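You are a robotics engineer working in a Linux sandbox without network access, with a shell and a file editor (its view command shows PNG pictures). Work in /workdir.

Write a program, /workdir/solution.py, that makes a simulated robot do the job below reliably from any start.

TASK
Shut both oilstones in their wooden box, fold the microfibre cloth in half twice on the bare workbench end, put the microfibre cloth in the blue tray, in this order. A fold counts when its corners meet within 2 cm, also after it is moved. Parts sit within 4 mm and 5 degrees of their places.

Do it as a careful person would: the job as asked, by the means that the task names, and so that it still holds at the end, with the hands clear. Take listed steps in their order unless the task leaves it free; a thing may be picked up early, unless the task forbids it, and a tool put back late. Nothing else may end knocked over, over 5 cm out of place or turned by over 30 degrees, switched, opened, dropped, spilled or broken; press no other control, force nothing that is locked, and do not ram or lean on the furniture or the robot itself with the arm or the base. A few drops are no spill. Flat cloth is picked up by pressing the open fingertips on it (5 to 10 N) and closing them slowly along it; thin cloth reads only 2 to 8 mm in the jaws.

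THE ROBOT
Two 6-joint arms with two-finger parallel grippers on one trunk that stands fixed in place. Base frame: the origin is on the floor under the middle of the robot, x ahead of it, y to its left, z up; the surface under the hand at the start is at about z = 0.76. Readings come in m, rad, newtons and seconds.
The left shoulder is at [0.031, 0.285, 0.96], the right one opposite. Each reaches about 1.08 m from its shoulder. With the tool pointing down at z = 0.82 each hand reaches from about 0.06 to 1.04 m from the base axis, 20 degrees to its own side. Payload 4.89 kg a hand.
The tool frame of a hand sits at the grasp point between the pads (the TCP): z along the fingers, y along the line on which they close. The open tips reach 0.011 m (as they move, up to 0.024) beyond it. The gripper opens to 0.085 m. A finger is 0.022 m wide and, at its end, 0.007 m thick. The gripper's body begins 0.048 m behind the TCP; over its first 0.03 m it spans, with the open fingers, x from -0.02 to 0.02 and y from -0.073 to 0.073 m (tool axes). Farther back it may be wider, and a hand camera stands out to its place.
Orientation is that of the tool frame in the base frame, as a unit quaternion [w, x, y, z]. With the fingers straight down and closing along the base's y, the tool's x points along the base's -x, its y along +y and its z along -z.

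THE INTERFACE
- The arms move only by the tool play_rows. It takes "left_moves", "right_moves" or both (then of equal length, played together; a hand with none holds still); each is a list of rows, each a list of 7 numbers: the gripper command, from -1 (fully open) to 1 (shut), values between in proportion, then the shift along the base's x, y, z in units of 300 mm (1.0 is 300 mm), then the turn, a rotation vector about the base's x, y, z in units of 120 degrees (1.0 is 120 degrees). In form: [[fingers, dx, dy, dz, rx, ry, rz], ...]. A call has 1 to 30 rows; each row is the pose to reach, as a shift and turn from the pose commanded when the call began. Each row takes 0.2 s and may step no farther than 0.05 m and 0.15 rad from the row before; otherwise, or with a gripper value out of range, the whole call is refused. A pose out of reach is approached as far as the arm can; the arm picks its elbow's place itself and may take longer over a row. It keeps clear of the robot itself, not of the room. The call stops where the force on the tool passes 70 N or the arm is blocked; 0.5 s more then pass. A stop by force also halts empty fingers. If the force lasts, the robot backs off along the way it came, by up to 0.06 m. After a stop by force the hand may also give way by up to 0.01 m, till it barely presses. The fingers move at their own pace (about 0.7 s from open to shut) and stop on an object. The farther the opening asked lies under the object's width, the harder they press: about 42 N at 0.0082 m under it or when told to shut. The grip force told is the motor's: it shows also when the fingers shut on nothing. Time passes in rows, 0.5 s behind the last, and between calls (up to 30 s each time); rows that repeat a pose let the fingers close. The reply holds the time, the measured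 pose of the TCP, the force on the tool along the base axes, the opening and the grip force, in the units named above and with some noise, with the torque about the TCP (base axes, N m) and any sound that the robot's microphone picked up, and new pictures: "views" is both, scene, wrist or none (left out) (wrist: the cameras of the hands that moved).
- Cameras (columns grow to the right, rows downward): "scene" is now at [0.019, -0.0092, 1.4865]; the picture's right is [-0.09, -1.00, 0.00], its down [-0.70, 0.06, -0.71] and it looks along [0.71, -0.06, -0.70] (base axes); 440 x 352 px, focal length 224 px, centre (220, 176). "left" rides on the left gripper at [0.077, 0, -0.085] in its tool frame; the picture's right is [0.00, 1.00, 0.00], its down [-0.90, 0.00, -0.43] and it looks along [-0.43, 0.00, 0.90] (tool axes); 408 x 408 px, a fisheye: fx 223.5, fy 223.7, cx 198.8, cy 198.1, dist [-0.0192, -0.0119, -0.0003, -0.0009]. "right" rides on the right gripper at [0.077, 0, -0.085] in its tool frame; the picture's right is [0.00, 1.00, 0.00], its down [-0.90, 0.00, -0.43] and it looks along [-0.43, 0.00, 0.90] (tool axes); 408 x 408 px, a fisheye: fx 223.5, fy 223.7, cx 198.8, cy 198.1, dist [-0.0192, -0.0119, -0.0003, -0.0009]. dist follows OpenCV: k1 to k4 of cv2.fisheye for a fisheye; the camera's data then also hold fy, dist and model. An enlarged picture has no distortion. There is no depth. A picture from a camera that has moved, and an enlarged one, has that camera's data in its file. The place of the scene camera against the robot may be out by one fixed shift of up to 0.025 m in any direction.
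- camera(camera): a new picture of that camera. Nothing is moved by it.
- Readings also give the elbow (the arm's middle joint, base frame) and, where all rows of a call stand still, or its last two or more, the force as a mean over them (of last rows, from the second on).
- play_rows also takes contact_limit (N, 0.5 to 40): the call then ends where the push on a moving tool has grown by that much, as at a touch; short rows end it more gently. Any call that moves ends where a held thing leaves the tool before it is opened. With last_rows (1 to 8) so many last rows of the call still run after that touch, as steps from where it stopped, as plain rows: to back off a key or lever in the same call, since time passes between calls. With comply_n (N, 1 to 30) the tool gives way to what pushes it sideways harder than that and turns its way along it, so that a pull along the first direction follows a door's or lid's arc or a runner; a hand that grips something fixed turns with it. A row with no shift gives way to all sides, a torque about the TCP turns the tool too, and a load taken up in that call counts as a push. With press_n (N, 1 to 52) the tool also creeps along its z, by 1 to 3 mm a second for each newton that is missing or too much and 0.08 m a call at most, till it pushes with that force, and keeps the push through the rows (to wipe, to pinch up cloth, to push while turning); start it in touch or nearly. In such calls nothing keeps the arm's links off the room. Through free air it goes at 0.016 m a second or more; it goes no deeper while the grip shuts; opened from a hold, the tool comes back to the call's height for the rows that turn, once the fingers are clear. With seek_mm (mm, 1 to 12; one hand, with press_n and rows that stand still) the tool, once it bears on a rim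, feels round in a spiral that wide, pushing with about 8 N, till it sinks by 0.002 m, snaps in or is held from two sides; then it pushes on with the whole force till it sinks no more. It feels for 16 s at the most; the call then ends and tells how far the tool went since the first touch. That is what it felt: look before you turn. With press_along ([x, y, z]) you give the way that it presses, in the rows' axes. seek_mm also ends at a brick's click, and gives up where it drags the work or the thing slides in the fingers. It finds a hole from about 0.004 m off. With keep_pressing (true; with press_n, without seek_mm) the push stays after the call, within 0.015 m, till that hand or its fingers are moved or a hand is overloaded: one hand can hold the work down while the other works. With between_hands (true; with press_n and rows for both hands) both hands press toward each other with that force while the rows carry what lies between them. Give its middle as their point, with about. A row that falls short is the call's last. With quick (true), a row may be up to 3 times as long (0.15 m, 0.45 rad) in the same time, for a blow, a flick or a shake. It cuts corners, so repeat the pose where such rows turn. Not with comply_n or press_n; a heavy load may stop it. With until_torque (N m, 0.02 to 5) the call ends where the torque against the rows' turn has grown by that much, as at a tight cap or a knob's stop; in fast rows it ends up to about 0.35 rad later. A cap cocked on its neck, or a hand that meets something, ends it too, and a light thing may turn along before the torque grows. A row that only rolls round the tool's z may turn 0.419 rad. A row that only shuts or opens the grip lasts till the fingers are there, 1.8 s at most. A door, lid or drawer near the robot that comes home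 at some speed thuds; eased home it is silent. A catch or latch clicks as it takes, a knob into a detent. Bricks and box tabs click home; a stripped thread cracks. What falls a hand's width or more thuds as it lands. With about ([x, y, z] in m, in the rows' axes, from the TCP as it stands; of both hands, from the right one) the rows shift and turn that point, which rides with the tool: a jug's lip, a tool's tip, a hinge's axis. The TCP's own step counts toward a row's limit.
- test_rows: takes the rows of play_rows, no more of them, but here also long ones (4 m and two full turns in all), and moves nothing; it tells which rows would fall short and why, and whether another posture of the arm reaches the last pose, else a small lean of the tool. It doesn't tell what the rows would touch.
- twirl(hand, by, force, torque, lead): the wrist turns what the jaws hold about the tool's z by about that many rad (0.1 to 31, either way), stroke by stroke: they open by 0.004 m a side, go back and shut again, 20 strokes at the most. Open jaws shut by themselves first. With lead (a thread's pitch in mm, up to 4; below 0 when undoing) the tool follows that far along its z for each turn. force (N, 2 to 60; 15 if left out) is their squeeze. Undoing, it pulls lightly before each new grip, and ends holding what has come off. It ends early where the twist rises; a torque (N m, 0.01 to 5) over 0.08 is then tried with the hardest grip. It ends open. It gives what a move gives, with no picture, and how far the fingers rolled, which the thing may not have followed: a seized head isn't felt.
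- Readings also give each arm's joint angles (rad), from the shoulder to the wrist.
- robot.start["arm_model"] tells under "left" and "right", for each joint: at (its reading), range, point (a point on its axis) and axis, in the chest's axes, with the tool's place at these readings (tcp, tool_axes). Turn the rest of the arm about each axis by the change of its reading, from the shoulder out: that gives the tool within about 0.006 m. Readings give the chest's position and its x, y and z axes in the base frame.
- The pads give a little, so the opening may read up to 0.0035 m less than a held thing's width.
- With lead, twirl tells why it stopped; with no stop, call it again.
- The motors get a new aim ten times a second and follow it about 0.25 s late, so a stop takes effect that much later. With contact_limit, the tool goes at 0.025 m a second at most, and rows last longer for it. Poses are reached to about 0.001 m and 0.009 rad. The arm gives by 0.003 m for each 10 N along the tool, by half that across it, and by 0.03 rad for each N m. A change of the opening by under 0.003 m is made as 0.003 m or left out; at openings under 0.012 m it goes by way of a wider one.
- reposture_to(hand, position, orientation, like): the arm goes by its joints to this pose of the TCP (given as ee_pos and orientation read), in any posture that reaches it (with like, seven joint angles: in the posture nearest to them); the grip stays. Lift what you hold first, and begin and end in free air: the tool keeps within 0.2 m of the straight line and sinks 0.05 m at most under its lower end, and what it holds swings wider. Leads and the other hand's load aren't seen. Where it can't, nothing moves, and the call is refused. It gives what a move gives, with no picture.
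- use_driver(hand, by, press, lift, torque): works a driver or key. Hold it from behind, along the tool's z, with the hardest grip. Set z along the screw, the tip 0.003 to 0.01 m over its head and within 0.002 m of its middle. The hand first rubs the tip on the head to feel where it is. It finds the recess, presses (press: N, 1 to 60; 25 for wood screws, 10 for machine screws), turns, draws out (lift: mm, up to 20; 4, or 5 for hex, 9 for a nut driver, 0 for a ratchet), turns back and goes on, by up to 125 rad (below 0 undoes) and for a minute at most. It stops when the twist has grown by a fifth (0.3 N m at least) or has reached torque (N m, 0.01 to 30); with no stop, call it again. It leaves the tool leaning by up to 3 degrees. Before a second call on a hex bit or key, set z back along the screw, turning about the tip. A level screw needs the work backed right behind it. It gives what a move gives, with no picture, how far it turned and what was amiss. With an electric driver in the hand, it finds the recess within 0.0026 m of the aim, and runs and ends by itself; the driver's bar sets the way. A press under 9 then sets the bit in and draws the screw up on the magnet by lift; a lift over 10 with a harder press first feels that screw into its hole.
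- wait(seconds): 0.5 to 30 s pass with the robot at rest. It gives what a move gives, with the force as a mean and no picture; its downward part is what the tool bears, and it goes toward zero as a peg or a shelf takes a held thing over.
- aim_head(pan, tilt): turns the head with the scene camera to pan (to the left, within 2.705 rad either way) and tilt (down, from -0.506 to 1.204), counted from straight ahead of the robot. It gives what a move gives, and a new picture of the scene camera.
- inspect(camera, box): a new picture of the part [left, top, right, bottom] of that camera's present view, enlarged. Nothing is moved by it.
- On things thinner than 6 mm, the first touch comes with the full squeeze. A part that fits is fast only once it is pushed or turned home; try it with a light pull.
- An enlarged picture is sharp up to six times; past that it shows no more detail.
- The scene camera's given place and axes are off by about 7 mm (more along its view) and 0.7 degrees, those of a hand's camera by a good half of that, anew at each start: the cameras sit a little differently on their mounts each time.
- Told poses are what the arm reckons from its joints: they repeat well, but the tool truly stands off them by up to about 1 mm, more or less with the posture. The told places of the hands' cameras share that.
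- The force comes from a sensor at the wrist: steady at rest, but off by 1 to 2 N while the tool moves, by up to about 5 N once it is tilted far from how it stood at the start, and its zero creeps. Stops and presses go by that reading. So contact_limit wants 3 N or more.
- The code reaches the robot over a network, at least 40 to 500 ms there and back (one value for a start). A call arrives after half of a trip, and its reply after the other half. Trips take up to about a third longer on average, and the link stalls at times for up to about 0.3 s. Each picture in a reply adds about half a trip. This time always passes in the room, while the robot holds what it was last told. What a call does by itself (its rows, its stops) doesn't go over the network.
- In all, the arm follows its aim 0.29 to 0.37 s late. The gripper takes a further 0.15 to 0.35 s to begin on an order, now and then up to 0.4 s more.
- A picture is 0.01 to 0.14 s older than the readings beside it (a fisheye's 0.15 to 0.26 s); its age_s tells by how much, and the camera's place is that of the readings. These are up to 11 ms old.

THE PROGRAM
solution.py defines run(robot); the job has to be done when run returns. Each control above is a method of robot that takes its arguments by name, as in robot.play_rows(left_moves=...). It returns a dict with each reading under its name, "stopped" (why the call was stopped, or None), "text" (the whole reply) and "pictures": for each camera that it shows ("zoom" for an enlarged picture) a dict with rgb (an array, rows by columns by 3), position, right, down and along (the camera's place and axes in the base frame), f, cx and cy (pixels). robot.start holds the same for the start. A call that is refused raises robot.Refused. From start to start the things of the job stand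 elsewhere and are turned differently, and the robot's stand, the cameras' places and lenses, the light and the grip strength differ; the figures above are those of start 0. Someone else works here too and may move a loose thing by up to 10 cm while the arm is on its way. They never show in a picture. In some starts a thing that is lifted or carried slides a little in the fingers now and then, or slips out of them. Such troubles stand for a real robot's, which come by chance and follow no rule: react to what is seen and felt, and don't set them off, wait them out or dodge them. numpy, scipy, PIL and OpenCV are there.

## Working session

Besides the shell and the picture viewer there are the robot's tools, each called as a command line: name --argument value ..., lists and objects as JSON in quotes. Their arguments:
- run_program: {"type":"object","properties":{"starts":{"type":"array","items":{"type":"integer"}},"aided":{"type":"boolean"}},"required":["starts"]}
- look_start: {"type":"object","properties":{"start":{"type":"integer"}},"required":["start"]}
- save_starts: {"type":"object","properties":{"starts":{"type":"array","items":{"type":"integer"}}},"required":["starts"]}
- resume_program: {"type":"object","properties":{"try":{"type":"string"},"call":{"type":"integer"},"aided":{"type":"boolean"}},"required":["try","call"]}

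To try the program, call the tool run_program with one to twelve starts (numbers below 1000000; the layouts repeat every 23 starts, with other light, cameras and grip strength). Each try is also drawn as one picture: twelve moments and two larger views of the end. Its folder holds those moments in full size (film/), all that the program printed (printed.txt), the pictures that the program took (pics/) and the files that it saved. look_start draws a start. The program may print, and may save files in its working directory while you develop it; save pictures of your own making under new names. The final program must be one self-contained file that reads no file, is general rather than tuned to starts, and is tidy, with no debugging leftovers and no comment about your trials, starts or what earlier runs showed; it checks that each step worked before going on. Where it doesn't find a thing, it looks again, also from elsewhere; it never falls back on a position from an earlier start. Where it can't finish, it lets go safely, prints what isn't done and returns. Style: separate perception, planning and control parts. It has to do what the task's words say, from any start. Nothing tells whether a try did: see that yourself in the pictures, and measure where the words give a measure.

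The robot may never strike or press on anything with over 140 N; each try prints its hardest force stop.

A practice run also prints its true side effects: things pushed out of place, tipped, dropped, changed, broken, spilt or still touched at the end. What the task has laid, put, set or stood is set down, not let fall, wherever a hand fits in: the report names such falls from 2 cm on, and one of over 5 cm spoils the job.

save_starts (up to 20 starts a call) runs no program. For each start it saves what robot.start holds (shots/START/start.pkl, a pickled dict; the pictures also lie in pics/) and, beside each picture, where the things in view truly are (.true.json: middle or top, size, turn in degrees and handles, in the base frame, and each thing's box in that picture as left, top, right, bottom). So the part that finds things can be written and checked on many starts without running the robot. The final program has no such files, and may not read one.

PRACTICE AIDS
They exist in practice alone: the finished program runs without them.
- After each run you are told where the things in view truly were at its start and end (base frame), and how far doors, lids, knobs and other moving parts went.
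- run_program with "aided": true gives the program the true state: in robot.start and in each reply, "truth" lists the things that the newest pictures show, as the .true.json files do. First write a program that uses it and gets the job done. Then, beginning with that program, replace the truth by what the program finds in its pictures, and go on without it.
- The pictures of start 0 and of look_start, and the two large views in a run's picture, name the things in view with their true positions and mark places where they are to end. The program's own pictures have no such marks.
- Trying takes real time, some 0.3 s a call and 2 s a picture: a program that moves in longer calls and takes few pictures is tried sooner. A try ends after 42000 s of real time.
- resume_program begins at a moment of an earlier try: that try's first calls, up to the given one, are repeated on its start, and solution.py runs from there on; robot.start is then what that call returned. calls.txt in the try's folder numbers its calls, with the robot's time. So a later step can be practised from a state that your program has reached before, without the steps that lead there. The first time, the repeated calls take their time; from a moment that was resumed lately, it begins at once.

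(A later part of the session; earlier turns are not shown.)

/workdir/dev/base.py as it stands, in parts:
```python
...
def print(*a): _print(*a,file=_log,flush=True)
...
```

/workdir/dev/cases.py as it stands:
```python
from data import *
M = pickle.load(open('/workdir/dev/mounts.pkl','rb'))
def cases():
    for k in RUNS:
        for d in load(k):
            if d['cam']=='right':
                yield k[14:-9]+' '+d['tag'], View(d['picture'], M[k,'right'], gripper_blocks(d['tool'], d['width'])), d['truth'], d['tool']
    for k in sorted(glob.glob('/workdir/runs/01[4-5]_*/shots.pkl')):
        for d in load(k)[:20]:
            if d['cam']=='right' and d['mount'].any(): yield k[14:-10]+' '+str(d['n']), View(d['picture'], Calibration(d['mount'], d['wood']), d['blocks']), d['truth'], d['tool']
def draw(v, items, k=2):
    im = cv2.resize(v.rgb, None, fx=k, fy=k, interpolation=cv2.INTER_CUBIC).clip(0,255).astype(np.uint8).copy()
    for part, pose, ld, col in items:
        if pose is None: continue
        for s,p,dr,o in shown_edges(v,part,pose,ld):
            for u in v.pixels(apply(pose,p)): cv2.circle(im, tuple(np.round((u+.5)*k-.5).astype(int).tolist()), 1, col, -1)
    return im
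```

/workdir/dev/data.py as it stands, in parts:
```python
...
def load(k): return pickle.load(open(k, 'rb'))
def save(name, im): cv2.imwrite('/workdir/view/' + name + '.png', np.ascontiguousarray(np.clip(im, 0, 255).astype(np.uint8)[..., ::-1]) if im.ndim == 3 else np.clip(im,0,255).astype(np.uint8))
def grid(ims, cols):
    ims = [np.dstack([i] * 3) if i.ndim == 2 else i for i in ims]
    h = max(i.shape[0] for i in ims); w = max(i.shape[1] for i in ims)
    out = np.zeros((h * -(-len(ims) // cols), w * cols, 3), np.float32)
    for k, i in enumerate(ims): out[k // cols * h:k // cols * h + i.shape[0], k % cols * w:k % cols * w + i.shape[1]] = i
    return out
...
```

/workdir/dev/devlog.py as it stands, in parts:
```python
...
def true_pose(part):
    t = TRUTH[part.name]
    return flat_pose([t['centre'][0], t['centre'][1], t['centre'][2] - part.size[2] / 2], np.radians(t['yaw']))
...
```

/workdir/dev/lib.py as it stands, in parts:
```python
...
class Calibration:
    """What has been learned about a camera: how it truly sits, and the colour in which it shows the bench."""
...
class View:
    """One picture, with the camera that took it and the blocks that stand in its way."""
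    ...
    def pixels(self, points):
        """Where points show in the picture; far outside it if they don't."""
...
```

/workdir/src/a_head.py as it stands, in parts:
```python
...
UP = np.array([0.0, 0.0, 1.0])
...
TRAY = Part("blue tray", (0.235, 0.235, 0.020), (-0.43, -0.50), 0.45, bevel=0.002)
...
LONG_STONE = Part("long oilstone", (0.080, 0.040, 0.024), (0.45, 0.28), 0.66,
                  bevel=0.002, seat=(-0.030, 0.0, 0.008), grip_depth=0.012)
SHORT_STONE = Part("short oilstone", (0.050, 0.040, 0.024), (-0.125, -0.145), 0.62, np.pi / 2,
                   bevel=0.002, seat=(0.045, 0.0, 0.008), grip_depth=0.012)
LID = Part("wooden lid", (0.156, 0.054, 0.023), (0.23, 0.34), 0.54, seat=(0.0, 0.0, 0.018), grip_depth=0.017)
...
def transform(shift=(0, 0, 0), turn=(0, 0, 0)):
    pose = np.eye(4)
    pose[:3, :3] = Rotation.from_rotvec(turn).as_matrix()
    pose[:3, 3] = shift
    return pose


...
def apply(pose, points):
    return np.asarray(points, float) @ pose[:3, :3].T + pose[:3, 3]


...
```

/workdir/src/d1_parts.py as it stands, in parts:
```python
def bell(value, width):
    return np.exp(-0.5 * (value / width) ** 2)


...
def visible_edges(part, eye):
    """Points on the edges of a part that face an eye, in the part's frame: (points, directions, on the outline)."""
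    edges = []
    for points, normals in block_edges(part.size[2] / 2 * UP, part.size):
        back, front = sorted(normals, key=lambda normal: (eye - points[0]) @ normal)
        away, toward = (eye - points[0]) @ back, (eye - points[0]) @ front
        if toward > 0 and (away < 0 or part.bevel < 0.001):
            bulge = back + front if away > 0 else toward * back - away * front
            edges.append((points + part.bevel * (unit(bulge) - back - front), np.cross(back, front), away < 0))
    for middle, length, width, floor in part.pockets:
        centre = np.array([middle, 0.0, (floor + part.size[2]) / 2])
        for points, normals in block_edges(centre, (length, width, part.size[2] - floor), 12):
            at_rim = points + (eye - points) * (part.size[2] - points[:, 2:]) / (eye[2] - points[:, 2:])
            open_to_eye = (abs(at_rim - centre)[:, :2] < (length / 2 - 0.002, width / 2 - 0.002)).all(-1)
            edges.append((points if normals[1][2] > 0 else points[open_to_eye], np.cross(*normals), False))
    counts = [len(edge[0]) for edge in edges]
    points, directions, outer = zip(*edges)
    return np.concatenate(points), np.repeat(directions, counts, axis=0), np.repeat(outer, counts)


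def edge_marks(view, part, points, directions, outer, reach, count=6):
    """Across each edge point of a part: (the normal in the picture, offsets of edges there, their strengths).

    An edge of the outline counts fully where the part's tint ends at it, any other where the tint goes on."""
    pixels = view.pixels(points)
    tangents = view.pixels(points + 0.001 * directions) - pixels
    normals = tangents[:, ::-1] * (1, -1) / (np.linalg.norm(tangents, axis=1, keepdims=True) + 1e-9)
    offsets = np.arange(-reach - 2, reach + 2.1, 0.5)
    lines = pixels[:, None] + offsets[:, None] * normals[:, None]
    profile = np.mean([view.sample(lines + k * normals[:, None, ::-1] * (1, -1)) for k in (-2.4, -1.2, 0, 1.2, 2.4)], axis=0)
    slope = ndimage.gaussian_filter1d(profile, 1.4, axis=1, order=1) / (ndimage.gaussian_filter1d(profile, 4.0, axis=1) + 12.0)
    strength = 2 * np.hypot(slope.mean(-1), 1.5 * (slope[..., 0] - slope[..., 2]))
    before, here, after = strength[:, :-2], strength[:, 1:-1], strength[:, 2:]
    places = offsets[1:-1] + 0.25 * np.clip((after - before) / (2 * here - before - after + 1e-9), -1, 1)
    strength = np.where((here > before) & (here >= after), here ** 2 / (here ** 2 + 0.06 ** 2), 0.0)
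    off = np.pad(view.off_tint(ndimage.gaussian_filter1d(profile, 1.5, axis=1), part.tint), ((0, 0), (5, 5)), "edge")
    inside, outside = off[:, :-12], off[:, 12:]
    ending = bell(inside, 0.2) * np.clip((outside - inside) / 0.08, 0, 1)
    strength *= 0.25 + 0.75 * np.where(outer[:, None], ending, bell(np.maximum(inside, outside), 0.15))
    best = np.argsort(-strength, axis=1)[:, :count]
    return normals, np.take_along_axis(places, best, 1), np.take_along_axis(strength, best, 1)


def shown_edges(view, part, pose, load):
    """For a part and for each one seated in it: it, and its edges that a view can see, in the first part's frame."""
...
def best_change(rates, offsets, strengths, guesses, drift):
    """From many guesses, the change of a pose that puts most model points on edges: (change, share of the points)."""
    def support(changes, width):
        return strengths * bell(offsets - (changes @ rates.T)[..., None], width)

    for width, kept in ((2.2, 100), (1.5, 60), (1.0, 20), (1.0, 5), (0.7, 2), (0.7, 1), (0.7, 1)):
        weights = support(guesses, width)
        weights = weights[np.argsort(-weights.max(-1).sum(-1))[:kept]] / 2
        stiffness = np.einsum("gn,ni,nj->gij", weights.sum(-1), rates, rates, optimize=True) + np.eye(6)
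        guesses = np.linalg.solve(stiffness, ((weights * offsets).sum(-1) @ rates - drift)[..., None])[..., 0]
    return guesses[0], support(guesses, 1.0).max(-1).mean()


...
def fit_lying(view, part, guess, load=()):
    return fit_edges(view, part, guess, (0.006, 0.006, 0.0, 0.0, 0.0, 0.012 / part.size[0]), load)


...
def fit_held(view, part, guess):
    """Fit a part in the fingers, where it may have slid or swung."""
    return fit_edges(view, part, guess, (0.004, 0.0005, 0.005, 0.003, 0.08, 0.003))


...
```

```bash
cd /workdir; for s in 0 16; do echo == $s; cut -c1-200 runs/015_start$s/log.txt | head -90; done
```

```text
== 0
[1 scene t=0.0]
[4 right t=6.2]
[6 right t=10.3]
[8 right t=14.4]
[10 right t=18.5]
cal right [-1.1, -1.1, -1.5, 9.0, -12.2, 3.8] [0.21 0.28]
[12 right t=25.4]
spot wooden box 0.75 [885.5, -119.6, 760.0] 80.4 moved 89.6 ERR ([0.5, 0.4, 0.0], 0.4, 0) 
[14 right t=30.6]
spot wooden box 0.64 [885.0, -119.1, 760.0] 80.4 moved 0.7 ERR ([-0.0, 0.9, 0.0], 0.4, 0) 
[16 right t=35.5]
spot blue tray 0.51 [694.4, -318.2, 760.0] -1.0 moved 26.6 ERR ([1.4, -2.2, 0.0], -0.0, 0) 
spot long oilstone 0.9 [643.8, -265.2, 764.0] 91.4 moved 47.6 ERR ([0.8, -0.2, 0.0], 0.4, 0) 
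[18 right t=40.5]
spot long oilstone 0.79 [642.8, -264.8, 764.0] 91.2 moved 1.1 ERR ([-0.2, 0.2, 0.0], 0.2, 0) 
take long oilstone lean 0.0 yaws [91.2, 80.4] spare 59.1
[24 right t=52.3]
   held 0.86 [-0.2, 0.1, -0.9] [-0.0, 0.5, -0.0] ERR ([-0.2, 1.3, -1.0], -0.5, 0)
spot wooden box 0.65 [884.9, -118.6, 760.0] 80.3 moved 0.5 ERR ([-0.1, 1.4, 0.0], 0.3, 0) 
  over [-0.0, 0.1, -0.3, -3.9, -0.5, 3.2] extra tilt 0.0 TRUE ([0.6, -0.1, 20.0], 0.0, 1)
  down 5 True -1.0
[30 right t=64.7]
check long oilstone 0.58 0.66 [0.9, -0.0, -1.2] [-1.1, 0.2, -0.2] TRUE ([0.7, -1.1, 0.0], 0.0, 0)
[32 right t=70.1]
spot blue tray 0.53 [695.6, -317.9, 760.0] -0.8 moved 1.2 ERR ([2.6, -1.9, 0.0], 0.2, 0) 
spot short oilstone 0.94 [644.1, -368.5, 764.0] 90.2 moved 71.3 ERR ([0.1, -0.5, 0.0], -0.8, 0) 
[34 right t=75.3]
spot short oilstone 0.84 [643.8, -368.0, 764.0] 91.1 moved 0.5 ERR ([-0.2, 0.0, 0.0], 0.1, 0) 
take short oilstone lean 0.0 yaws [91.1, 80.2] spare 21.5
[40 right t=87.8]
   held 0.55 [6.7, 0.0, -8.7] [0.0, 15.3, -0.0] ERR ([1.3, 6.5, -2.5], -0.0, 4)
spot wooden box 0.58 [885.1, -117.6, 760.0] 80.4 moved 2.0 ERR ([0.1, 2.4, 0.0], 0.4, 0) 
  over [0.1, 0.4, -0.1, -5.4, -0.7, 0.8] extra tilt 0.0 TRUE ([-7.5, 0.5, 20.0], 0.0, 19)
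  down 5 True 15.8
  down 8 True 15.8
  down 12 True 15.8
[47 right t=99.7]
   held 0.26 [-0.1, -0.1, 0.2] [0.0, 1.1, -0.0] ERR ([1.7, 9.7, -0.8], -0.2, 20)
  STOP 49 stopped in row 4 (right hand): the held thing left the tool; the commanded pose is now the measured one
TROUBLE the short oilstone was lost or held up on its way
[53 right t=111.3]
spot blue tray 0.49 [596.4, -313.4, 760.0] 87.6 moved 99.3 ERR ([-96.6, 2.6, 0.0], -1.4, 0) 
   leaning 0.45 0.58 27.4
spot short oilstone 0.45 [782.1, -114.6, 760.0] 66.3 moved 52.7 ERR ([6.1, 13.4, 0.0], 1.3, 0) MISS
[55 right t=115.5]
   leaning 0.77 0.85 3.0
spot short oilstone 0.77 [776.2, -127.4, 760.0] 65.1 moved 39.0 ERR ([0.2, 0.6, 0.0], 0.1, 0) 
[57 right t=120.1]
   leaning 0.58 0.58 3.7
spot short oilstone 0.58 [775.0, -127.4, 760.0] 65.3 moved 1.2 ERR ([-1.0, 0.6, 0.0], 0.3, 0) MISS
[59 right t=124.8]
   leaning 0.9 0.93 1.1
spot short oilstone 0.9 [775.8, -127.5, 760.0] 64.9 moved 0.4 ERR ([-0.2, 0.5, 0.0], -0.1, 0) 
[61 right t=129.1]
spot blue tray 0.6 [693.0, -318.1, 760.0] 88.9 moved 96.8 ERR ([0.0, -2.1, 0.0], -0.1, 0) 
[63 right t=133.2]
   leaning 0.63 0.66 4.5
spot short oilstone 0.63 [775.1, -127.9, 760.0] 65.4 moved 0.8 ERR ([-0.9, 0.1, 0.0], 0.4, 0) 
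take short oilstone lean 0.0 yaws [65.4, 80.4] spare 20.6
  STOP 67 stopped in row 5 (right hand): the held thing left the tool; the commanded pose is now the measured one
TROUBLE the short oilstone was lost or held up on its way
[71 right t=150.8]
spot blue tray 0.53 [695.5, -317.9, 760.0] -0.8 moved 2.5 ERR ([2.5, -1.9, 0.0], 0.2, 0) 
   leaning 0.45 0.53 27.1
spot short oilstone 0.45 [788.3, -110.6, 760.0] 51.4 moved 21.8 ERR ([9.3, 12.4, 0.0], 0.4, 0) MISS
[73 right t=155.1]
   leaning 0.91 0.94 1.4
spot short oilstone 0.91 [778.5, -122.6, 760.0] 51.0 moved 6.4 ERR ([-0.5, 0.4, 0.0], -0.1, 0) 
[75 right t=159.5]
   leaning 0.58 0.6 4.6
spot short oilstone 0.58 [777.7, -122.7, 760.0] 52.1 moved 0.8 ERR ([-1.3, 0.3, 0.0], 1.1, 0) MISS
[77 right t=163.8]
   leaning 0.91 0.94 1.2
spot short oilstone 0.91 [778.8, -122.6, 760.0] 51.3 moved 0.3 ERR ([-0.2, 0.4, 0.0], 0.3, 0) 
[79 right t=167.9]
spot blue tray 0.53 [695.6, -317.8, 760.0] -0.9 moved 0.1 ERR ([2.6, -1.8, 0.0], 0.1, 0) 
[81 right t=171.5]
   leaning 0.56 0.58 5.2
spot short oilstone 0.56 [778.0, -122.6, 760.0] 52.0 moved 0.7 ERR ([-1.0, 0.4, 0.0], 1.0, 0) MISS
[83 right t=176.0]
   leaning 0.9 0.9 3.0
spot short oilstone 0.9 [778.6, -122.6, 760.0] 51.2 moved 0.2 ERR ([-0.4, 0.4, 0.0], 0.2, 0) 
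[85 right t=180.1]
spot blue tray 0.52 [695.7, -317.9, 760.0] -0.9 moved 0.2 ERR ([2.7, -1.9, 0.0], 0.1, 0) 
[87 right t=183.8]
   leaning 0.56 0.58 6.0
spot short oilstone 0.56 [778.3, -122.9, 760.0] 52.3 moved 0.4 ERR ([-0.7, 0.1, 0.0], 1.3, 0) MISS
[89 right t=188.2]
   leaning 0.93 0.94 2.5
spot short oilstone 0.93 [778.7, -122.2, 760.0] 51.3 moved 0.5 ERR ([-0.3, 0.8, 0.0], 0.3, 0) 
== 16
[1 scene t=0.0]
[4 right t=6.4]
[6 right t=9.9]
[8 right t=13.4]
[10 right t=17.0]
cal right [-1.1, 1.5, 1.0, 3.5, -1.1, 5.5] [0.16 0.16]
[12 right t=23.3]
spot wooden box 0.7 [935.9, -194.1, 760.0] -68.4 moved 30.5 ERR ([0.9, -1.1, 0.0], -0.4, 0) 
[14 right t=27.5]
spot wooden box 0.72 [935.9, -194.4, 760.0] -68.4 moved 0.3 ERR ([0.9, -1.4, 0.0], -0.4, 0) 
[16 right t=31.7]
spot blue tray 0.8 [893.4, -424.4, 760.0] 1.2 moved 15.3 ERR ([0.4, -2.4, 0.0], 0.2, 0) 
spot long oilstone 0.81 [945.4, -472.6, 764.0] 93.6 moved 56.7 ERR ([1.4, -2.6, 0.0], 0.6, 0) 
[18 right t=36.1]
spot long oilstone 0.74 [944.8, -472.0, 764.0] 93.5 moved 0.8 ERR ([0.8, -2.0, 0.0], 0.5, 0) 
take long oilstone lean 0.0 yaws [-86.6, -68.4] spare 21.3
[24 right t=47.0]
   held 0.85 [0.4, 0.6, 0.4] [-0.0, -0.2, -0.0] ERR ([1.6, -1.3, 0.5], -0.8, 0)
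spot wooden box 0.66 [936.5, -195.3, 760.0] -68.1 moved 1.1 ERR ([1.5, -2.3, 0.0], -0.1, 0) 
  over [-0.0, 0.2, 0.0, 4.9, 4.2, -3.9] extra tilt 0.0 TRUE ([0.8, -0.1, 19.0], 0.0, 1)
  down 5 True 0.9
[30 right t=58.0]
check long oilstone 0.56 0.66 [-0.8, 0.4, 4.6] [-2.8, 0.8, 0.5] TRUE ([0.8, -0.1, 0.0], 0.0, 0)
[32 right t=61.7]
check long oilstone 0.58 0.61 [-0.8, -3.2, 4.5] [0.6, 0.8, -0.2] TRUE ([0.8, -0.1, 0.0], 0.0, 0)
[34 right t=66.2]
spot blue tray 0.73 [892.9, -424.5, 760.0] 1.2 moved 0.5 ERR ([-0.1, -2.5, 0.0], 0.2, 0) 
   leaning 0.7 0.78 4.6
spot long oilstone 0.78 [920.9, -184.3, 782.4] -70.3 moved 17.8 ERR ([-3.1, -18.3, 14.4], -2.3, 0) 
[36 right t=70.4]
   leaning 0.61 0.76 2.7
spot long oilstone 0.76 [920.7, -156.6, 783.6] 111.5 moved 27.6 ERR ([-3.3, 9.4, 15.6], -0.5, 0) 
[38 right t=74.5]
spot blue tray 0.74 [892.9, -425.1, 760.0] 1.4 moved 0.6 ERR ([-0.1, -3.1, 0.0], 0.4, 0) 
[40 right t=78.2]
   leaning 0.49 0.71 3.2
spot long oilstone 0.49 [924.8, -158.4, 778.0] 111.4 moved 4.5 ERR ([0.8, 7.6, 10.0], -0.7, 0) MISS
[42 right t=82.2]
   leaning 0.77 0.85 5.5
spot long oilstone 0.77 [922.4, -163.3, 778.0] 111.9 moved 6.9 ERR ([-1.6, 2.7, 10.0], -0.1, 0) 
[44 right t=85.7]
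spot blue tray 0.74 [892.8, -424.8, 760.0] 1.3 moved 0.4 ERR ([-0.2, -2.8, 0.0], 0.3, 0) 
[46 right t=89.4]
   leaning 0.54 0.72 3.6
spot long oilstone 0.54 [924.6, -158.5, 778.0] 112.0 moved 5.3 ERR ([0.6, 7.5, 10.0], -0.0, 0) MISS
[48 right t=93.5]
   leaning 0.76 0.85 4.8
spot long oilstone 0.85 [923.3, -163.9, 777.9] 111.6 moved 1.1 ERR ([-0.7, 2.1, 9.9], -0.4, 0) 
[50 right t=97.0]
spot blue tray 0.74 [892.8, -424.7, 760.0] 1.4 moved 0.1 ERR ([-0.2, -2.7, 0.0], 0.4, 0) 
[52 right t=100.7]
   leaning 0.62 0.76 2.5
spot long oilstone 0.76 [920.0, -155.1, 783.6] 111.6 moved 9.3 ERR ([-4.0, 10.9, 15.6], -0.4, 0) 
take long oilstone lean 0.0 yaws [-68.4, -68.1] spare 21.2
TROUBLE the fingers did not get hold of the long oilstone
[59 right t=114.1]
spot blue tray 0.76 [892.9, -425.0, 760.0] 1.4 moved 0.3 ERR ([-0.1, -3.0, 0.0], 0.4, 0) 
   leaning 0.58 0.63 0.7
spot long oilstone 0.58 [914.3, -162.5, 778.0] 111.4 moved 9.4 ERR ([-9.7, 3.5, 10.0], -0.6, 0) MISS
[61 right t=117.9]
   leaning 0.79 0.84 4.2
spot long oilstone 0.79 [922.2, -163.4, 778.0] 111.9 moved 8.5 ERR ([-1.8, 2.6, 10.0], -0.1, 0) 
[63 right t=122.1]
   leaning 0.52 0.73 3.5
spot long oilstone 0.52 [924.5, -158.7, 778.0] 112.3 moved 5.2 ERR ([0.5, 7.3, 10.0], 0.3, 0) MISS
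[65 right t=126.0]
   leaning 0.73 0.85 5.1
spot long oilstone 0.85 [923.3, -163.9, 777.7] 111.5 moved 1.3 ERR ([-0.7, 2.1, 9.7], -0.5, 0) 
[67 right t=129.5]
spot blue tray 0.76 [892.9, -424.9, 760.0] 1.3 moved 0.1 ERR ([-0.1, -2.9, 0.0], 0.3, 0) 
[69 right t=133.1]
   leaning 0.62 0.75 2.7
spot long oilstone 0.75 [920.2, -155.2, 783.8] 111.5 moved 9.3 ERR ([-3.8, 10.8, 15.8], -0.5, 0) 
take long oilstone lean 0.0 yaws [-68.5, -68.1] spare 21.2
TROUBLE the fingers did not get hold of the long oilstone
[76 right t=147.3]
spot blue tray 0.74 [893.0, -424.8, 760.0] 1.3 moved 0.1 ERR ([-0.0, -2.8, 0.0], 0.3, 0) 
   leaning 0.59 0.63 1.8
spot long oilstone 0.59 [914.7, -162.9, 778.0] 111.8 moved 9.5 ERR ([-9.3, 3.1, 10.0], -0.2, 0) MISS
[78 right t=151.0]
   leaning 0.79 0.86 5.5
spot long oilstone 0.79 [922.0, -163.2, 778.0] 111.7 moved 8.2 ERR ([-2.0, 2.8, 10.0], -0.3, 0) 
[80 right t=155.1]
   leaning 0.54 0.74 5.5
spot long oilstone 0.74 [921.9, -154.8, 783.1] 111.3 moved 8.5 ERR ([-2.1, 11.2, 15.1], -0.7, 0) 
take long oilstone lean 0.0 yaws [-68.7, -68.1] spare 21.2
TROUBLE the fingers did not get hold of the long oilstone
[87 right t=169.2]
spot blue tray 0.74 [892.8, -424.9, 760.0] 1.3 moved 0.2 ERR ([-0.2, -2.9, 0.0], 0.3, 0) 
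   leaning 0.61 0.63 2.9
```

```bash
cd /workdir && for s in 0; do echo == $s; cut -c1-200 runs/015_start$s/log.txt | tail -n +91 | grep -v "^\[" | grep -v "tray"; done; for s in 12 3; do echo == $s; cut -c1-200 runs/015_start$s/log.txt | grep -v "^\["; done
cat > dev/sh.py <<'E'
# usage: sh.py run n[:PART] ... : draws shots with true (green) outlines
from cases import *
import sys
S={d['n']:d for d in load(f'/workdir/runs/{sys.argv[1]}/shots.pkl')}
k=float(sys.argv[2]); ims=[]
def view(d): return View(d['picture'],Calibration(d['mount'],d['wood']),d['blocks'])
for a in sys.argv[3:]:
    n,*ps=a.split(':'); d=S[int(n)]
    ims.append(draw(view(d),[(globals()[p],true_pose(d['truth'],globals()[p]),(),(0,255,0)) for p in ps],k))
save('out',grid(ims,int(1640/408/k)))
E
cd dev; python sh.py 015_start0 1.3 40 47 53:TRAY 57:SHORT_STONE 75:SHORT_STONE 30:LONG_STONE; cp ../view/out.png ../view/out2.png;  python sh.py 015_start16 2 30:LONG_STONE 32:LONG_STONE
```

```text
== 0
   leaning 0.58 0.6 4.9
spot short oilstone 0.58 [778.1, -122.6, 760.0] 52.1 moved 0.8 ERR ([-0.9, 0.4, 0.0], 1.1, 0) MISS
   leaning 0.94 0.94 2.1
spot short oilstone 0.94 [779.0, -122.2, 760.0] 51.0 moved 0.3 ERR ([-0.0, 0.8, 0.0], 0.0, 0) 
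   leaning 0.58 0.61 6.1
spot short oilstone 0.58 [778.0, -122.8, 760.0] -128.1 moved 1.1 ERR ([-1.0, 0.2, 0.0], 0.9, 0) MISS
   leaning 0.89 0.89 0.8
spot short oilstone 0.89 [778.8, -122.2, 760.0] 51.2 moved 0.2 ERR ([-0.2, 0.8, 0.0], 0.2, 0) 
TROUBLE the short oilstone does not stay in one place
   leaning 0.5 0.68 27.1
spot short oilstone 0.5 [788.2, -111.0, 760.0] 51.2 moved 14.7 ERR ([9.2, 12.0, 0.0], 0.2, 0) MISS
   leaning 0.91 0.92 1.5
spot short oilstone 0.91 [778.8, -122.3, 760.0] 51.4 moved 0.1 ERR ([-0.2, 0.7, 0.0], 0.4, 0) 
   leaning 0.62 0.64 4.9
spot short oilstone 0.62 [778.1, -122.7, 760.0] 51.6 moved 0.8 ERR ([-0.9, 0.3, 0.0], 0.6, 0) 
take short oilstone lean 0.0 yaws [51.6, 80.4] spare 20.6
   held 0.36 [7.6, 0.1, 6.2] [0.0, 1.0, -0.0] ERR ([0.7, 7.7, 6.1], 0.4, 0)
TROUBLE the short oilstone does not sit right in the fingers
   leaning 0.92 0.91 2.0
spot short oilstone 0.92 [639.9, -366.8, 764.0] 91.0 moved 0.1 ERR ([-0.1, 0.2, 0.0], -1.0, 0) 
   leaning 0.83 0.83 1.5
spot short oilstone 0.83 [639.5, -366.6, 764.0] 91.2 moved 0.5 ERR ([-0.5, 0.4, 0.0], -0.8, 0) 
take short oilstone lean 0.0 yaws [91.2, 80.4] spare 20.6
   held 0.36 [7.5, -0.1, 6.5] [-0.0, 0.6, 0.0] ERR ([0.6, 7.9, 6.1], -0.4, 0)
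TROUBLE the short oilstone does not sit right in the fingers
   leaning 0.66 0.9 0.4
spot short oilstone 0.9 [744.8, -369.1, 789.2] 1.2 moved 1.0 ERR ([-1.2, 0.9, 2.2], 0.2, 0) 
   leaning 0.51 0.84 2.2
spot short oilstone 0.84 [745.2, -370.1, 788.4] -179.0 moved 1.1 ERR ([-0.8, -0.1, 1.4], 0.0, 0) 
take short oilstone lean 0.0 yaws [1.0, 80.4] spare 20.6
   held 0.35 [7.3, -0.1, 5.5] [0.0, 0.4, -0.0] ERR ([1.2, 7.1, 6.8], -0.0, 2)
TROUBLE the short oilstone does not sit right in the fingers
EXCEPTION Traceback (most recent call last):
  File "solution.py", line 972, in dev_run
    try: body(Spy(robot))
         ~~~~^^^^^^^^^^^^
  File "solution.py", line 978, in body
    bench.survey(); Packing(rig, bench).run(); log('DONE', rig.reading['time_s'])
                    ~~~~~~~~~~~~~~~~~~~~~~~^^
  File "solution.py", line 781, in run
    self.pack(part)
    ~~~~~~~~~^^^^^^
  File "solution.py", line 793, in pack
    raise trouble or Trouble(f"the {part.name} does not stay in its place")
  File "solution.py", line 787, in pack
    self.bring(part, attempt)
    ~~~~~~~~~~^^^^^^^^^^^^^^^
  File "solution.py", line 798, in bring
    self.put_in(part, seat, hold)
    ~~~~~~~~~~~^^^^^^^^^^^^^^^^^^
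  File "solution.py", line 884, in put_in
    seat, hold = self.take_aim(part, seat, hold)
                 ~~~~~~~~~~~~~^^^^^^^^^^^^^^^^^^
  File "solution.py", line 869, in take_aim
    raise Trouble(f"the {part.name} does not sit right in the fingers")
<run_path>.Trouble: the short oilstone does not sit right in the fingers

== 12
cal right [-0.9, -0.7, -0.6, -3.4, -11.8, -4.1] [0.13 0.22]
spot wooden box 0.72 [896.9, -136.6, 760.0] -12.8 moved 36.9 ERR ([-0.1, 0.4, 0.0], -0.8, 0) 
spot wooden box 0.68 [896.9, -136.5, 760.0] -12.7 moved 0.1 ERR ([-0.1, 0.5, 0.0], -0.7, 0) 
spot blue tray 0.56 [836.9, -402.8, 760.0] 9.8 moved 34.7 ERR ([1.9, -1.8, 0.0], -0.2, 0) 
spot long oilstone 0.86 [875.7, -343.0, 764.0] 12.4 moved 76.5 ERR ([0.7, 0.0, 0.0], 0.4, 0) 
spot long oilstone 0.81 [875.2, -342.6, 764.0] 12.1 moved 0.6 ERR ([0.2, 0.4, 0.0], 0.1, 0) 
take long oilstone lean 0.0 yaws [12.1, -12.7] spare 64.5
   held 0.85 [0.5, -0.0, -1.1] [0.0, -0.8, 0.0] ERR ([0.9, -0.2, -1.1], 0.3, 0)
spot wooden box 0.62 [898.2, -136.3, 760.0] -12.6 moved 1.3 ERR ([1.2, 0.7, 0.0], -0.6, 0) 
  over [-0.1, 0.3, 0.2, -0.9, -5.0, 0.6] extra tilt 0.0 TRUE ([0.2, 0.8, 20.0], -1.0, 1)
  down 5 True -0.6
check long oilstone 0.63 0.62 [0.7, 2.4, 0.7] [-1.9, 0.7, -0.2] TRUE ([0.2, 0.8, 0.0], -1.0, 0)
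spot blue tray 0.57 [837.6, -402.3, 760.0] 9.9 moved 0.8 ERR ([2.6, -1.3, 0.0], -0.1, 0) 
spot short oilstone 0.83 [773.9, -361.6, 764.0] 12.1 moved 40.8 ERR ([-0.1, 1.4, 0.0], 0.1, 0) 
spot short oilstone 0.82 [774.1, -362.3, 764.0] 12.5 moved 0.7 ERR ([0.1, 0.7, 0.0], 0.5, 0) 
take short oilstone lean 2.0 yaws [12.5, -12.7] spare 8.1
   held 0.79 [-1.1, 0.4, 0.8] [-0.0, 1.3, 0.0] ERR ([-0.8, 1.3, 0.9], -0.5, 1)
spot wooden box 0.59 [897.6, -135.9, 760.0] -12.9 moved 0.7 ERR ([-0.4, 1.1, 0.0], -0.9, 0) 
  over [0.6, 0.3, 0.2, -0.4, -0.2, 0.3] extra tilt 0.0 TRUE ([0.9, 0.6, 18.0], -1.0, 1)
  down 5 True 9.1
  down 8 True 1.3
check short oilstone 0.67 0.85 [0.3, 0.5, -0.0] [1.6, 0.9, -0.1] TRUE ([0.1, -0.6, 0.0], -1.0, 0)
spot blue tray 0.6 [837.3, -402.4, 760.0] 9.9 moved 0.3 ERR ([2.3, -1.4, 0.0], -0.1, 0) 
spot wooden lid 0.74 [848.4, -449.9, 764.0] 8.6 moved 78.6 ERR ([0.4, 0.1, 0.5], 0.6, 0) 
spot wooden lid 0.88 [848.4, -449.2, 764.0] 8.0 moved 0.7 ERR ([0.4, 0.8, 0.5], 0.0, 0) 
take wooden lid lean 0.0 yaws [8.0, -12.6] spare 37.8
   held 0.89 [-0.2, 0.7, -0.3] [-0.0, 0.2, -0.0] ERR ([-0.2, 0.9, -0.2], -0.5, 0)
spot wooden box 0.55 [898.3, -136.2, 760.0] -13.2 moved 0.5 ERR ([0.3, 0.8, 0.0], -1.2, 0) 
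  over [0.2, -0.6, -0.0, 4.2, 1.7, 2.6] extra tilt 0.0 TRUE ([0.2, -1.0, 19.5], -1.0, 0)
  down 5 True -0.2
check wooden lid 0.83 0.83 [0.0, -0.1, 0.1] [-0.1, 0.1, 0.0] TRUE ([1.0, 0.2, -0.5], -1.0, 0)
DONE 106.3
cal left [1.4, 0.6, 1.1, 9.3, -8.6, -5.7] [0.15 0.23]
== 3
cal right [0.3, -2.0, 5.2, -3.4, -4.3, -4.3] [0.2  0.28]
spot wooden box 0.74 [828.3, -282.2, 760.0] -92.1 moved 183.0 ERR ([0.3, -1.2, 0.0], -0.1, 0) 
spot wooden box 0.71 [828.3, -281.1, 760.0] -92.0 moved 1.1 ERR ([0.3, -0.1, 0.0], -0.0, 0) 
spot blue tray 0.59 [606.2, -317.0, 760.0] 78.8 moved 22.2 ERR ([0.2, -1.0, 0.0], -0.2, 0) 
spot long oilstone 0.87 [663.1, -276.1, 764.0] 171.1 moved 47.9 ERR ([-0.9, -0.1, 0.0], 0.1, 0) 
spot long oilstone 0.85 [664.5, -275.8, 764.0] 171.1 moved 1.5 ERR ([0.5, 0.2, 0.0], 0.1, 0) 
take long oilstone lean 0.0 yaws [-8.9, 88.0] spare 135.6
   held 0.84 [-0.5, -0.1, -0.1] [0.0, -0.2, -0.0] ERR ([-0.0, 0.0, 0.1], -0.1, 0)
spot wooden box 0.77 [828.3, -280.9, 760.0] -91.8 moved 0.2 ERR ([0.3, 0.1, 0.0], 0.2, 0) 
  over [0.3, 0.1, -0.6, 0.1, 1.5, -2.8] extra tilt 0.0 TRUE ([-0.1, 1.0, 19.0], 0.0, 0)
  down 5 True -0.3
check long oilstone 0.73 0.64 [-1.2, -0.4, -2.6] [-0.7, -0.2, -0.9] TRUE ([-0.1, 1.0, 0.0], 0.0, 0)
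spot blue tray 0.61 [607.1, -316.4, 760.0] 78.8 moved 1.1 ERR ([1.1, -0.4, 0.0], -0.2, 0) 
spot short oilstone 0.87 [562.8, -258.6, 764.0] 170.9 moved 75.3 ERR ([-0.2, 0.4, 0.0], -0.1, 0) 
spot short oilstone 0.81 [562.8, -258.2, 764.0] 171.4 moved 0.4 ERR ([-0.2, 0.8, 0.0], 0.4, 0) 
take short oilstone lean 0.0 yaws [-8.6, 87.9] spare 150.8
   held 0.53 [-1.0, 0.1, 0.6] [-0.0, 1.0, 0.0] ERR ([-0.4, -0.3, 0.4], -0.1, 0)
spot wooden box 0.78 [828.8, -280.7, 760.0] -92.3 moved 0.2 ERR ([0.8, 0.3, 0.0], -0.3, 0) 
  over [0.4, -0.0, 0.1, 4.0, -0.5, 1.0] extra tilt 0.0 TRUE ([-1.0, 0.5, 19.0], 0.0, 1)
  down 5 True 0.6
check short oilstone 0.79 0.97 [-0.7, 0.0, 2.1] [-0.5, -0.0, -0.0] TRUE ([-1.0, 0.5, 0.0], 0.0, 0)
spot blue tray 0.61 [606.4, -316.5, 760.0] 78.7 moved 0.7 ERR ([0.4, -0.5, 0.0], -0.3, 0) 
spot wooden lid 0.77 [601.1, -366.2, 764.0] 167.4 moved 67.0 ERR ([0.1, -0.2, 0.5], 0.4, 0) 
spot wooden lid 0.89 [601.5, -365.5, 764.0] 167.3 moved 0.8 ERR ([0.5, 0.5, 0.5], 0.3, 0) 
take wooden lid lean 0.0 yaws [-12.7, 88.0] spare 141.8
   held 0.65 [-0.0, -0.2, 0.3] [0.0, -0.0, -0.0] ERR ([-0.6, -0.5, -0.1], -0.0, 0)
spot wooden box 0.84 [829.0, -280.0, 760.0] -91.9 moved 0.5 ERR ([1.0, 1.0, 0.0], 0.1, 0) 
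  over [0.4, -0.0, -0.2, -1.6, -0.7, 2.3] extra tilt 0.0 TRUE ([-1.1, 2.0, 18.5], 0.0, 0)
  down 5 True 0.2
check wooden lid 0.8 0.83 [-0.1, 0.0, -0.5] [0.3, 0.2, -0.0] TRUE ([-1.1, 2.0, -0.5], 0.0, 0)
DONE 122.3
cal left [-2.0, -0.4, 6.6, 2.5, -3.5, 3.6] [0.23 0.27]
```

View /workdir/view/out2.png

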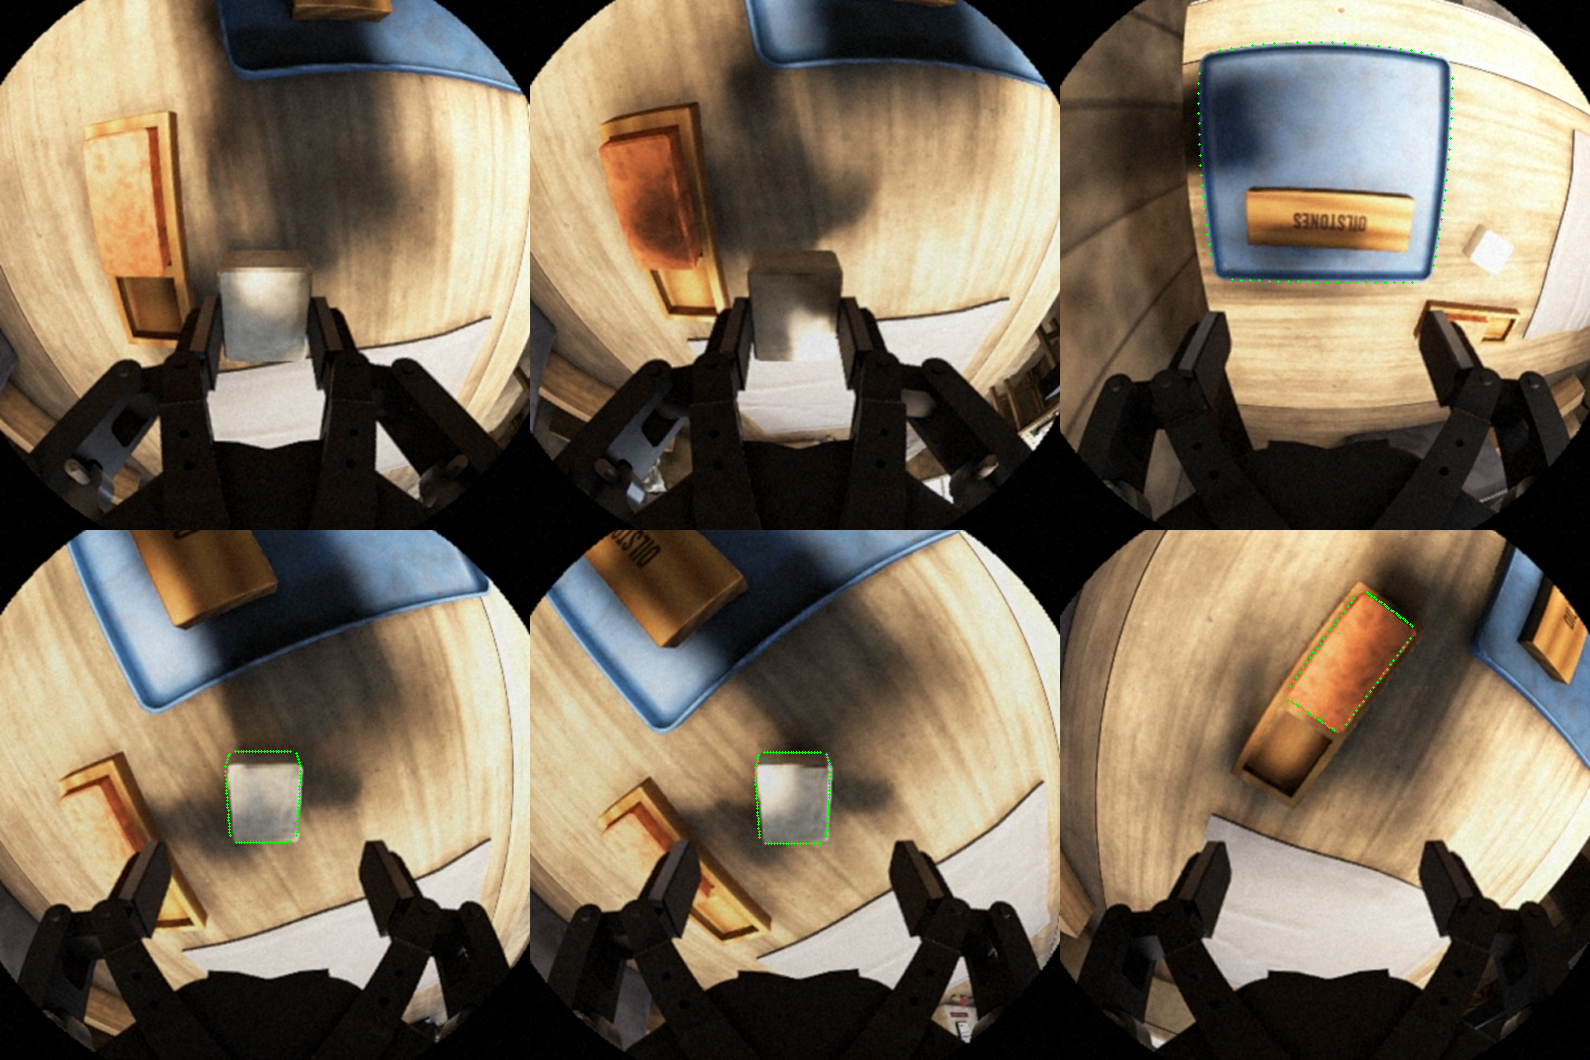

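View /workdir/view/out.png

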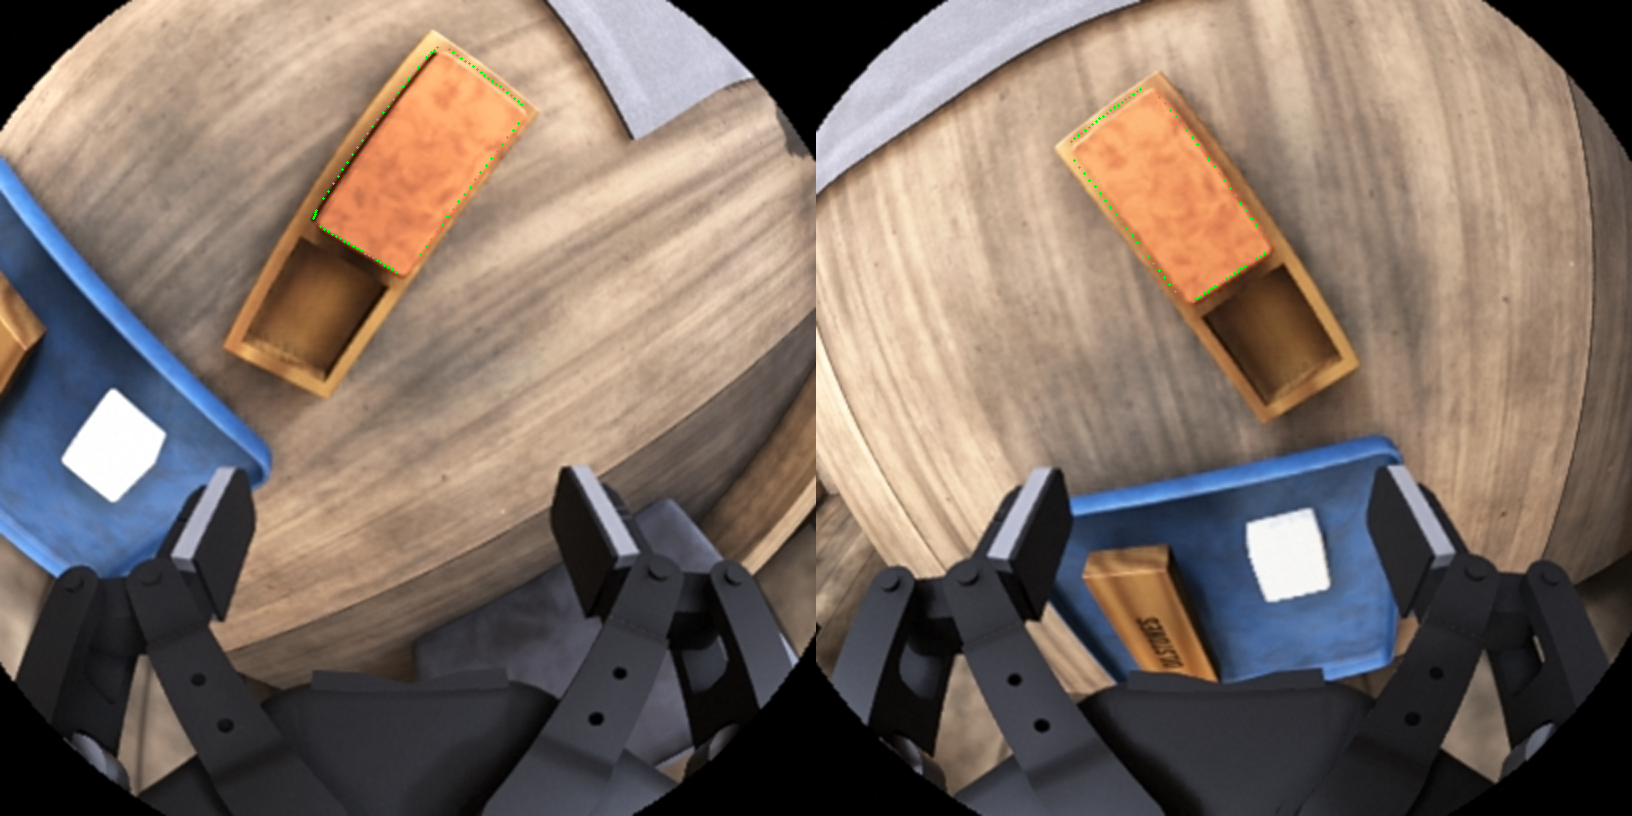

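```bash
cd /workdir && python - <<'E'
s=open('src/d1_parts.py').read()
s=s.replace("if toward > 0 and (away < 0 or part.bevel < 0.001):","if toward > 0 and (away < 0 or part.bevel < 0.001 or Q[0]):")
s=s.replace("np.argsort(-weights.max(-1).sum(-1))","np.argsort(Q[1] * ((drift + guesses) ** 2).sum(-1) - weights.max(-1).mean(-1))")
s=s.replace("0.25 + 0.75 *","Q[2] + (1 - Q[2]) *")
s=s.replace("def bell(","Q = [0, 0.0, 0.25]\n\n\ndef bell(")
open('src/d1_parts.py','w').write(s)
E
cd dev && sed -i "s#01\[4-5\]_#0[1-9][0-9]_#; s#load(k)\[:20\]#load(k)#" cases.py && cat > t_held.py <<'E'
from cases import *
import sys
H=[]
for n,v,T,tool in cases():
    if 'held' in n or 'hover' in n: continue
    for p in (LONG_STONE,SHORT_STONE,LID):
        if p.name in T:
            t=true_pose(T,p)
            if t[2,3]>.795 and np.linalg.norm((t-tool)[:3,3])<.05 and T[p.name].get('tilt',0)<=1: H.append((n,v,p,t))
print(len(H))
for Q in ([0,0,.25],[1,0,.25],[0,.02,.25],[1,.02,.25],[1,.02,.5],[1,.01,.5],[0,.02,.5]):
    lib.Q[:]=Q; print(Q)
    for part in (LONG_STONE,SHORT_STONE,LID):
        E=[]
        for n,v,p,t in H:
            if p is not part: continue
            mid=transform(.012*UP)
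            for dx,dz,a in ((0,0,0),(0,.004,.07),(.002,.006,-.1)):
                g=t@mid@transform((dx,0,dz),(0,a,0))@np.linalg.inv(mid)
                f,sh=fit_held(v,p,g); e=np.linalg.inv(t)@f
                E.append((abs(e[0,3])*1000,abs(e[2,3])*1000,Rotation.from_matrix(e[:3,:3]).magnitude()*57.3,sh))
        E=np.array(E); print('  ',part.name,len(E),'x',np.percentile(E[:,0],[50,90,100]).round(1),'z',np.percentile(E[:,1],[50,90,100]).round(1),'a',np.percentile(E[:,2],[50,90,100]).round(1),'sh',np.percentile(E[:,3],[0,10,50]).round(2))
E
python t_held.py
cat > t_tray.py <<'E'
from cases import *
from dataclasses import replace
H=[]
for n,v,T,tool in cases():
    if TRAY.name in T:
        t=true_pose(T,TRAY)
        if np.linalg.norm((v.eye-t[:3,3])[:2])<.15 and v.eye[2]>.98: H.append((v,t))
H=H[::3]; print(len(H))
for w in (.235,.232,.229):
  for h in (.02,.017):
    for b in (.002,.004):
        P=replace(TRAY,size=(w,w,h),bevel=b); F=[(fit_lying(v,P,t),t) for v,t in H]
        print(w,h,b,np.percentile([f[1] for f,t in F],[0,50]).round(2),np.percentile([np.linalg.norm((f[0]-t)[:2,3])*1000 for f,t in F],[50,100]).round(1))
E
python t_tray.py
```

```text
42
[0, 0, 0.25]
   long oilstone 39 x [0.8 1.5 2.2] z [0.8 1.4 1.8] a [0.8 1.6 1.7] sh [0.78 0.81 0.84]
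   short oilstone 51 x [3.6 8.5 9.5] z [ 4.4 10.7 12. ] a [1.6 6.7 7.5] sh [0.31 0.33 0.37]
   wooden lid 36 x [0.5 2.2 3. ] z [0.5 1.7 1.7] a [0.4 0.8 1.8] sh [0.62 0.66 0.73]
[1, 0, 0.25]
   long oilstone 39 x [0.8 1.2 1.5] z [1.5 2.2 3.2] a [1.8 2.9 3. ] sh [0.69 0.72 0.78]
   short oilstone 51 x [1.  4.6 8.4] z [ 1.4  8.3 12.6] a [ 2.4  5.1 13.2] sh [0.26 0.28 0.37]
   wooden lid 36 x [0.5 2.2 3. ] z [0.5 1.7 1.7] a [0.4 0.8 1.8] sh [0.62 0.66 0.73]
[0, 0.02, 0.25]
   long oilstone 39 x [0.6 1.5 2.3] z [0.7 1.7 2.9] a [0.8 1.6 2.9] sh [0.72 0.81 0.84]
   short oilstone 51 x [1.1 8.2 9.5] z [ 1.3 10.6 12.1] a [2.4 6.4 7.4] sh [0.22 0.25 0.37]
   wooden lid 36 x [0.5 2.2 3. ] z [0.6 1.7 2.1] a [0.4 1.  1.8] sh [0.62 0.66 0.74]
[1, 0.02, 0.25]
   long oilstone 39 x [0.5 1.2 1.5] z [1.5 2.2 3.3] a [1.8 2.9 3.1] sh [0.7  0.72 0.78]
   short oilstone 51 x [0.9 2.2 4.4] z [0.9 2.1 4. ] a [2.4 3.4 3.9] sh [0.23 0.29 0.37]
   wooden lid 36 x [0.5 2.2 3. ] z [0.6 1.7 2.1] a [0.4 1.  1.8] sh [0.62 0.66 0.74]
[1, 0.02, 0.5]
   long oilstone 39 x [0.5 1.2 1.5] z [1.5 2.2 3.3] a [1.8 2.9 3.1] sh [0.71 0.74 0.8 ]
   short oilstone 51 x [1.1 2.2 4.1] z [1.2 1.9 3.6] a [2.3 3.3 3.9] sh [0.35 0.42 0.46]
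   wooden lid 36 x [0.5 2.2 3. ] z [0.5 1.9 2. ] a [0.3 0.9 1.3] sh [0.72 0.74 0.76]
[1, 0.01, 0.5]
   long oilstone 39 x [0.5 1.2 1.5] z [1.5 2.2 3.3] a [1.8 2.9 3.1] sh [0.71 0.74 0.8 ]
   short oilstone 51 x [1.1 2.  2.7] z [1.1 1.7 2.4] a [2.2 3.3 3.9] sh [0.42 0.44 0.46]
   wooden lid 36 x [0.5 2.2 4.1] z [0.5 1.8 2. ] a [0.3 0.8 1.8] sh [0.72 0.74 0.75]
[0, 0.02, 0.5]
   long oilstone 39 x [0.6 1.5 2.3] z [0.7 1.7 4.2] a [0.7 1.6 4.3] sh [0.71 0.83 0.85]
   short oilstone 51 x [0.8 2.4 4.2] z [0.6 2.4 4.3] a [1.5 4.2 6.7] sh [0.35 0.38 0.43]
   wooden lid 36 x [0.5 2.2 3. ] z [0.5 1.9 2. ] a [0.3 0.9 1.3] sh [0.72 0.74 0.76]
26
0.235 0.02 0.002 [0.47 0.61] [2.9 5. ]
0.235 0.02 0.004 [0.57 0.75] [2.2 3.7]
0.235 0.017 0.002 [0.65 0.86] [2.  3.8]
0.235 0.017 0.004 [0.72 0.82] [2.1 3.4]
0.232 0.02 0.002 [0.75 0.86] [1.3 3.6]
0.232 0.02 0.004 [0.71 0.81] [1.3 2.5]
0.232 0.017 0.002 [0.58 0.72] [1.1 2.5]
0.232 0.017 0.004 [0.51 0.61] [1.  5.5]
0.229 0.02 0.002 [0.55 0.69] [0.8 2.5]
0.229 0.02 0.004 [0.51 0.58] [1.3 5.3]
0.229 0.017 0.002 [0.5  0.57] [4.5 5.9]
0.229 0.017 0.004 [0.5  0.59] [4.9 7.8]
```

```bash
cd /workdir && sed -i 's/^TRAY = Part.*/TRAY = Part("blue tray", (0.232, 0.232, 0.020), (-0.43, -0.50), 0.62, bevel=0.002)/' src/a_head.py && cd dev && cat > t5.py <<'E'
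from cases import *
ims=[]; lib.Q[:]=[1,.01,.5]
for n,v,T,tool in cases():
    if 'held' in n or 'hover' in n: continue
    p=SHORT_STONE
    if p.name in T:
        t=true_pose(T,p)
        if t[2,3]>.795 and np.linalg.norm((t-tool)[:3,3])<.05 and T[p.name].get('tilt',0)<=1:
            k=3; im=cv2.resize(v.rgb,None,fx=k,fy=k,interpolation=cv2.INTER_CUBIC).clip(0,255).astype(np.uint8).copy()
            for s,pts,dr,o in shown_edges(v,p,t,()):
                P=apply(t,pts); N,off,st=edge_marks(v,p,P,dr@t[:3,:3].T,o,4)
                for u,nn,of,s_ in zip(v.pixels(P),N,off,st):
                    cv2.circle(im,tuple(np.round((u+.5)*k-.5).astype(int).tolist()),1,(0,255,0),-1)
                    cv2.circle(im,tuple(np.round((u+of[0]*nn+.5)*k-.5).astype(int).tolist()),1,(255,0,0) if s_[0]>.6 else (0,0,255),-1)
            ims.append(im[510:900,400:800]); print(n,end='; ')
save('out',grid(ims[:12],4))
E
python t5.py
```

```text
012_start4 side short oilstone; 013_start16 side short oilstone; 013_start18 side short oilstone; 013_start28 side short oilstone; 013_start36 side short oilstone; 013_start44 side short oilstone; 013_start49 side short oilstone; 014_start0 57; 014_start0 64; 014_start0 78; 014_start0 92; 014_start0 106; 014_start0 130; 015_start0 115; 015_start0 130; 015_start12 40; 015_start3 40; 
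```

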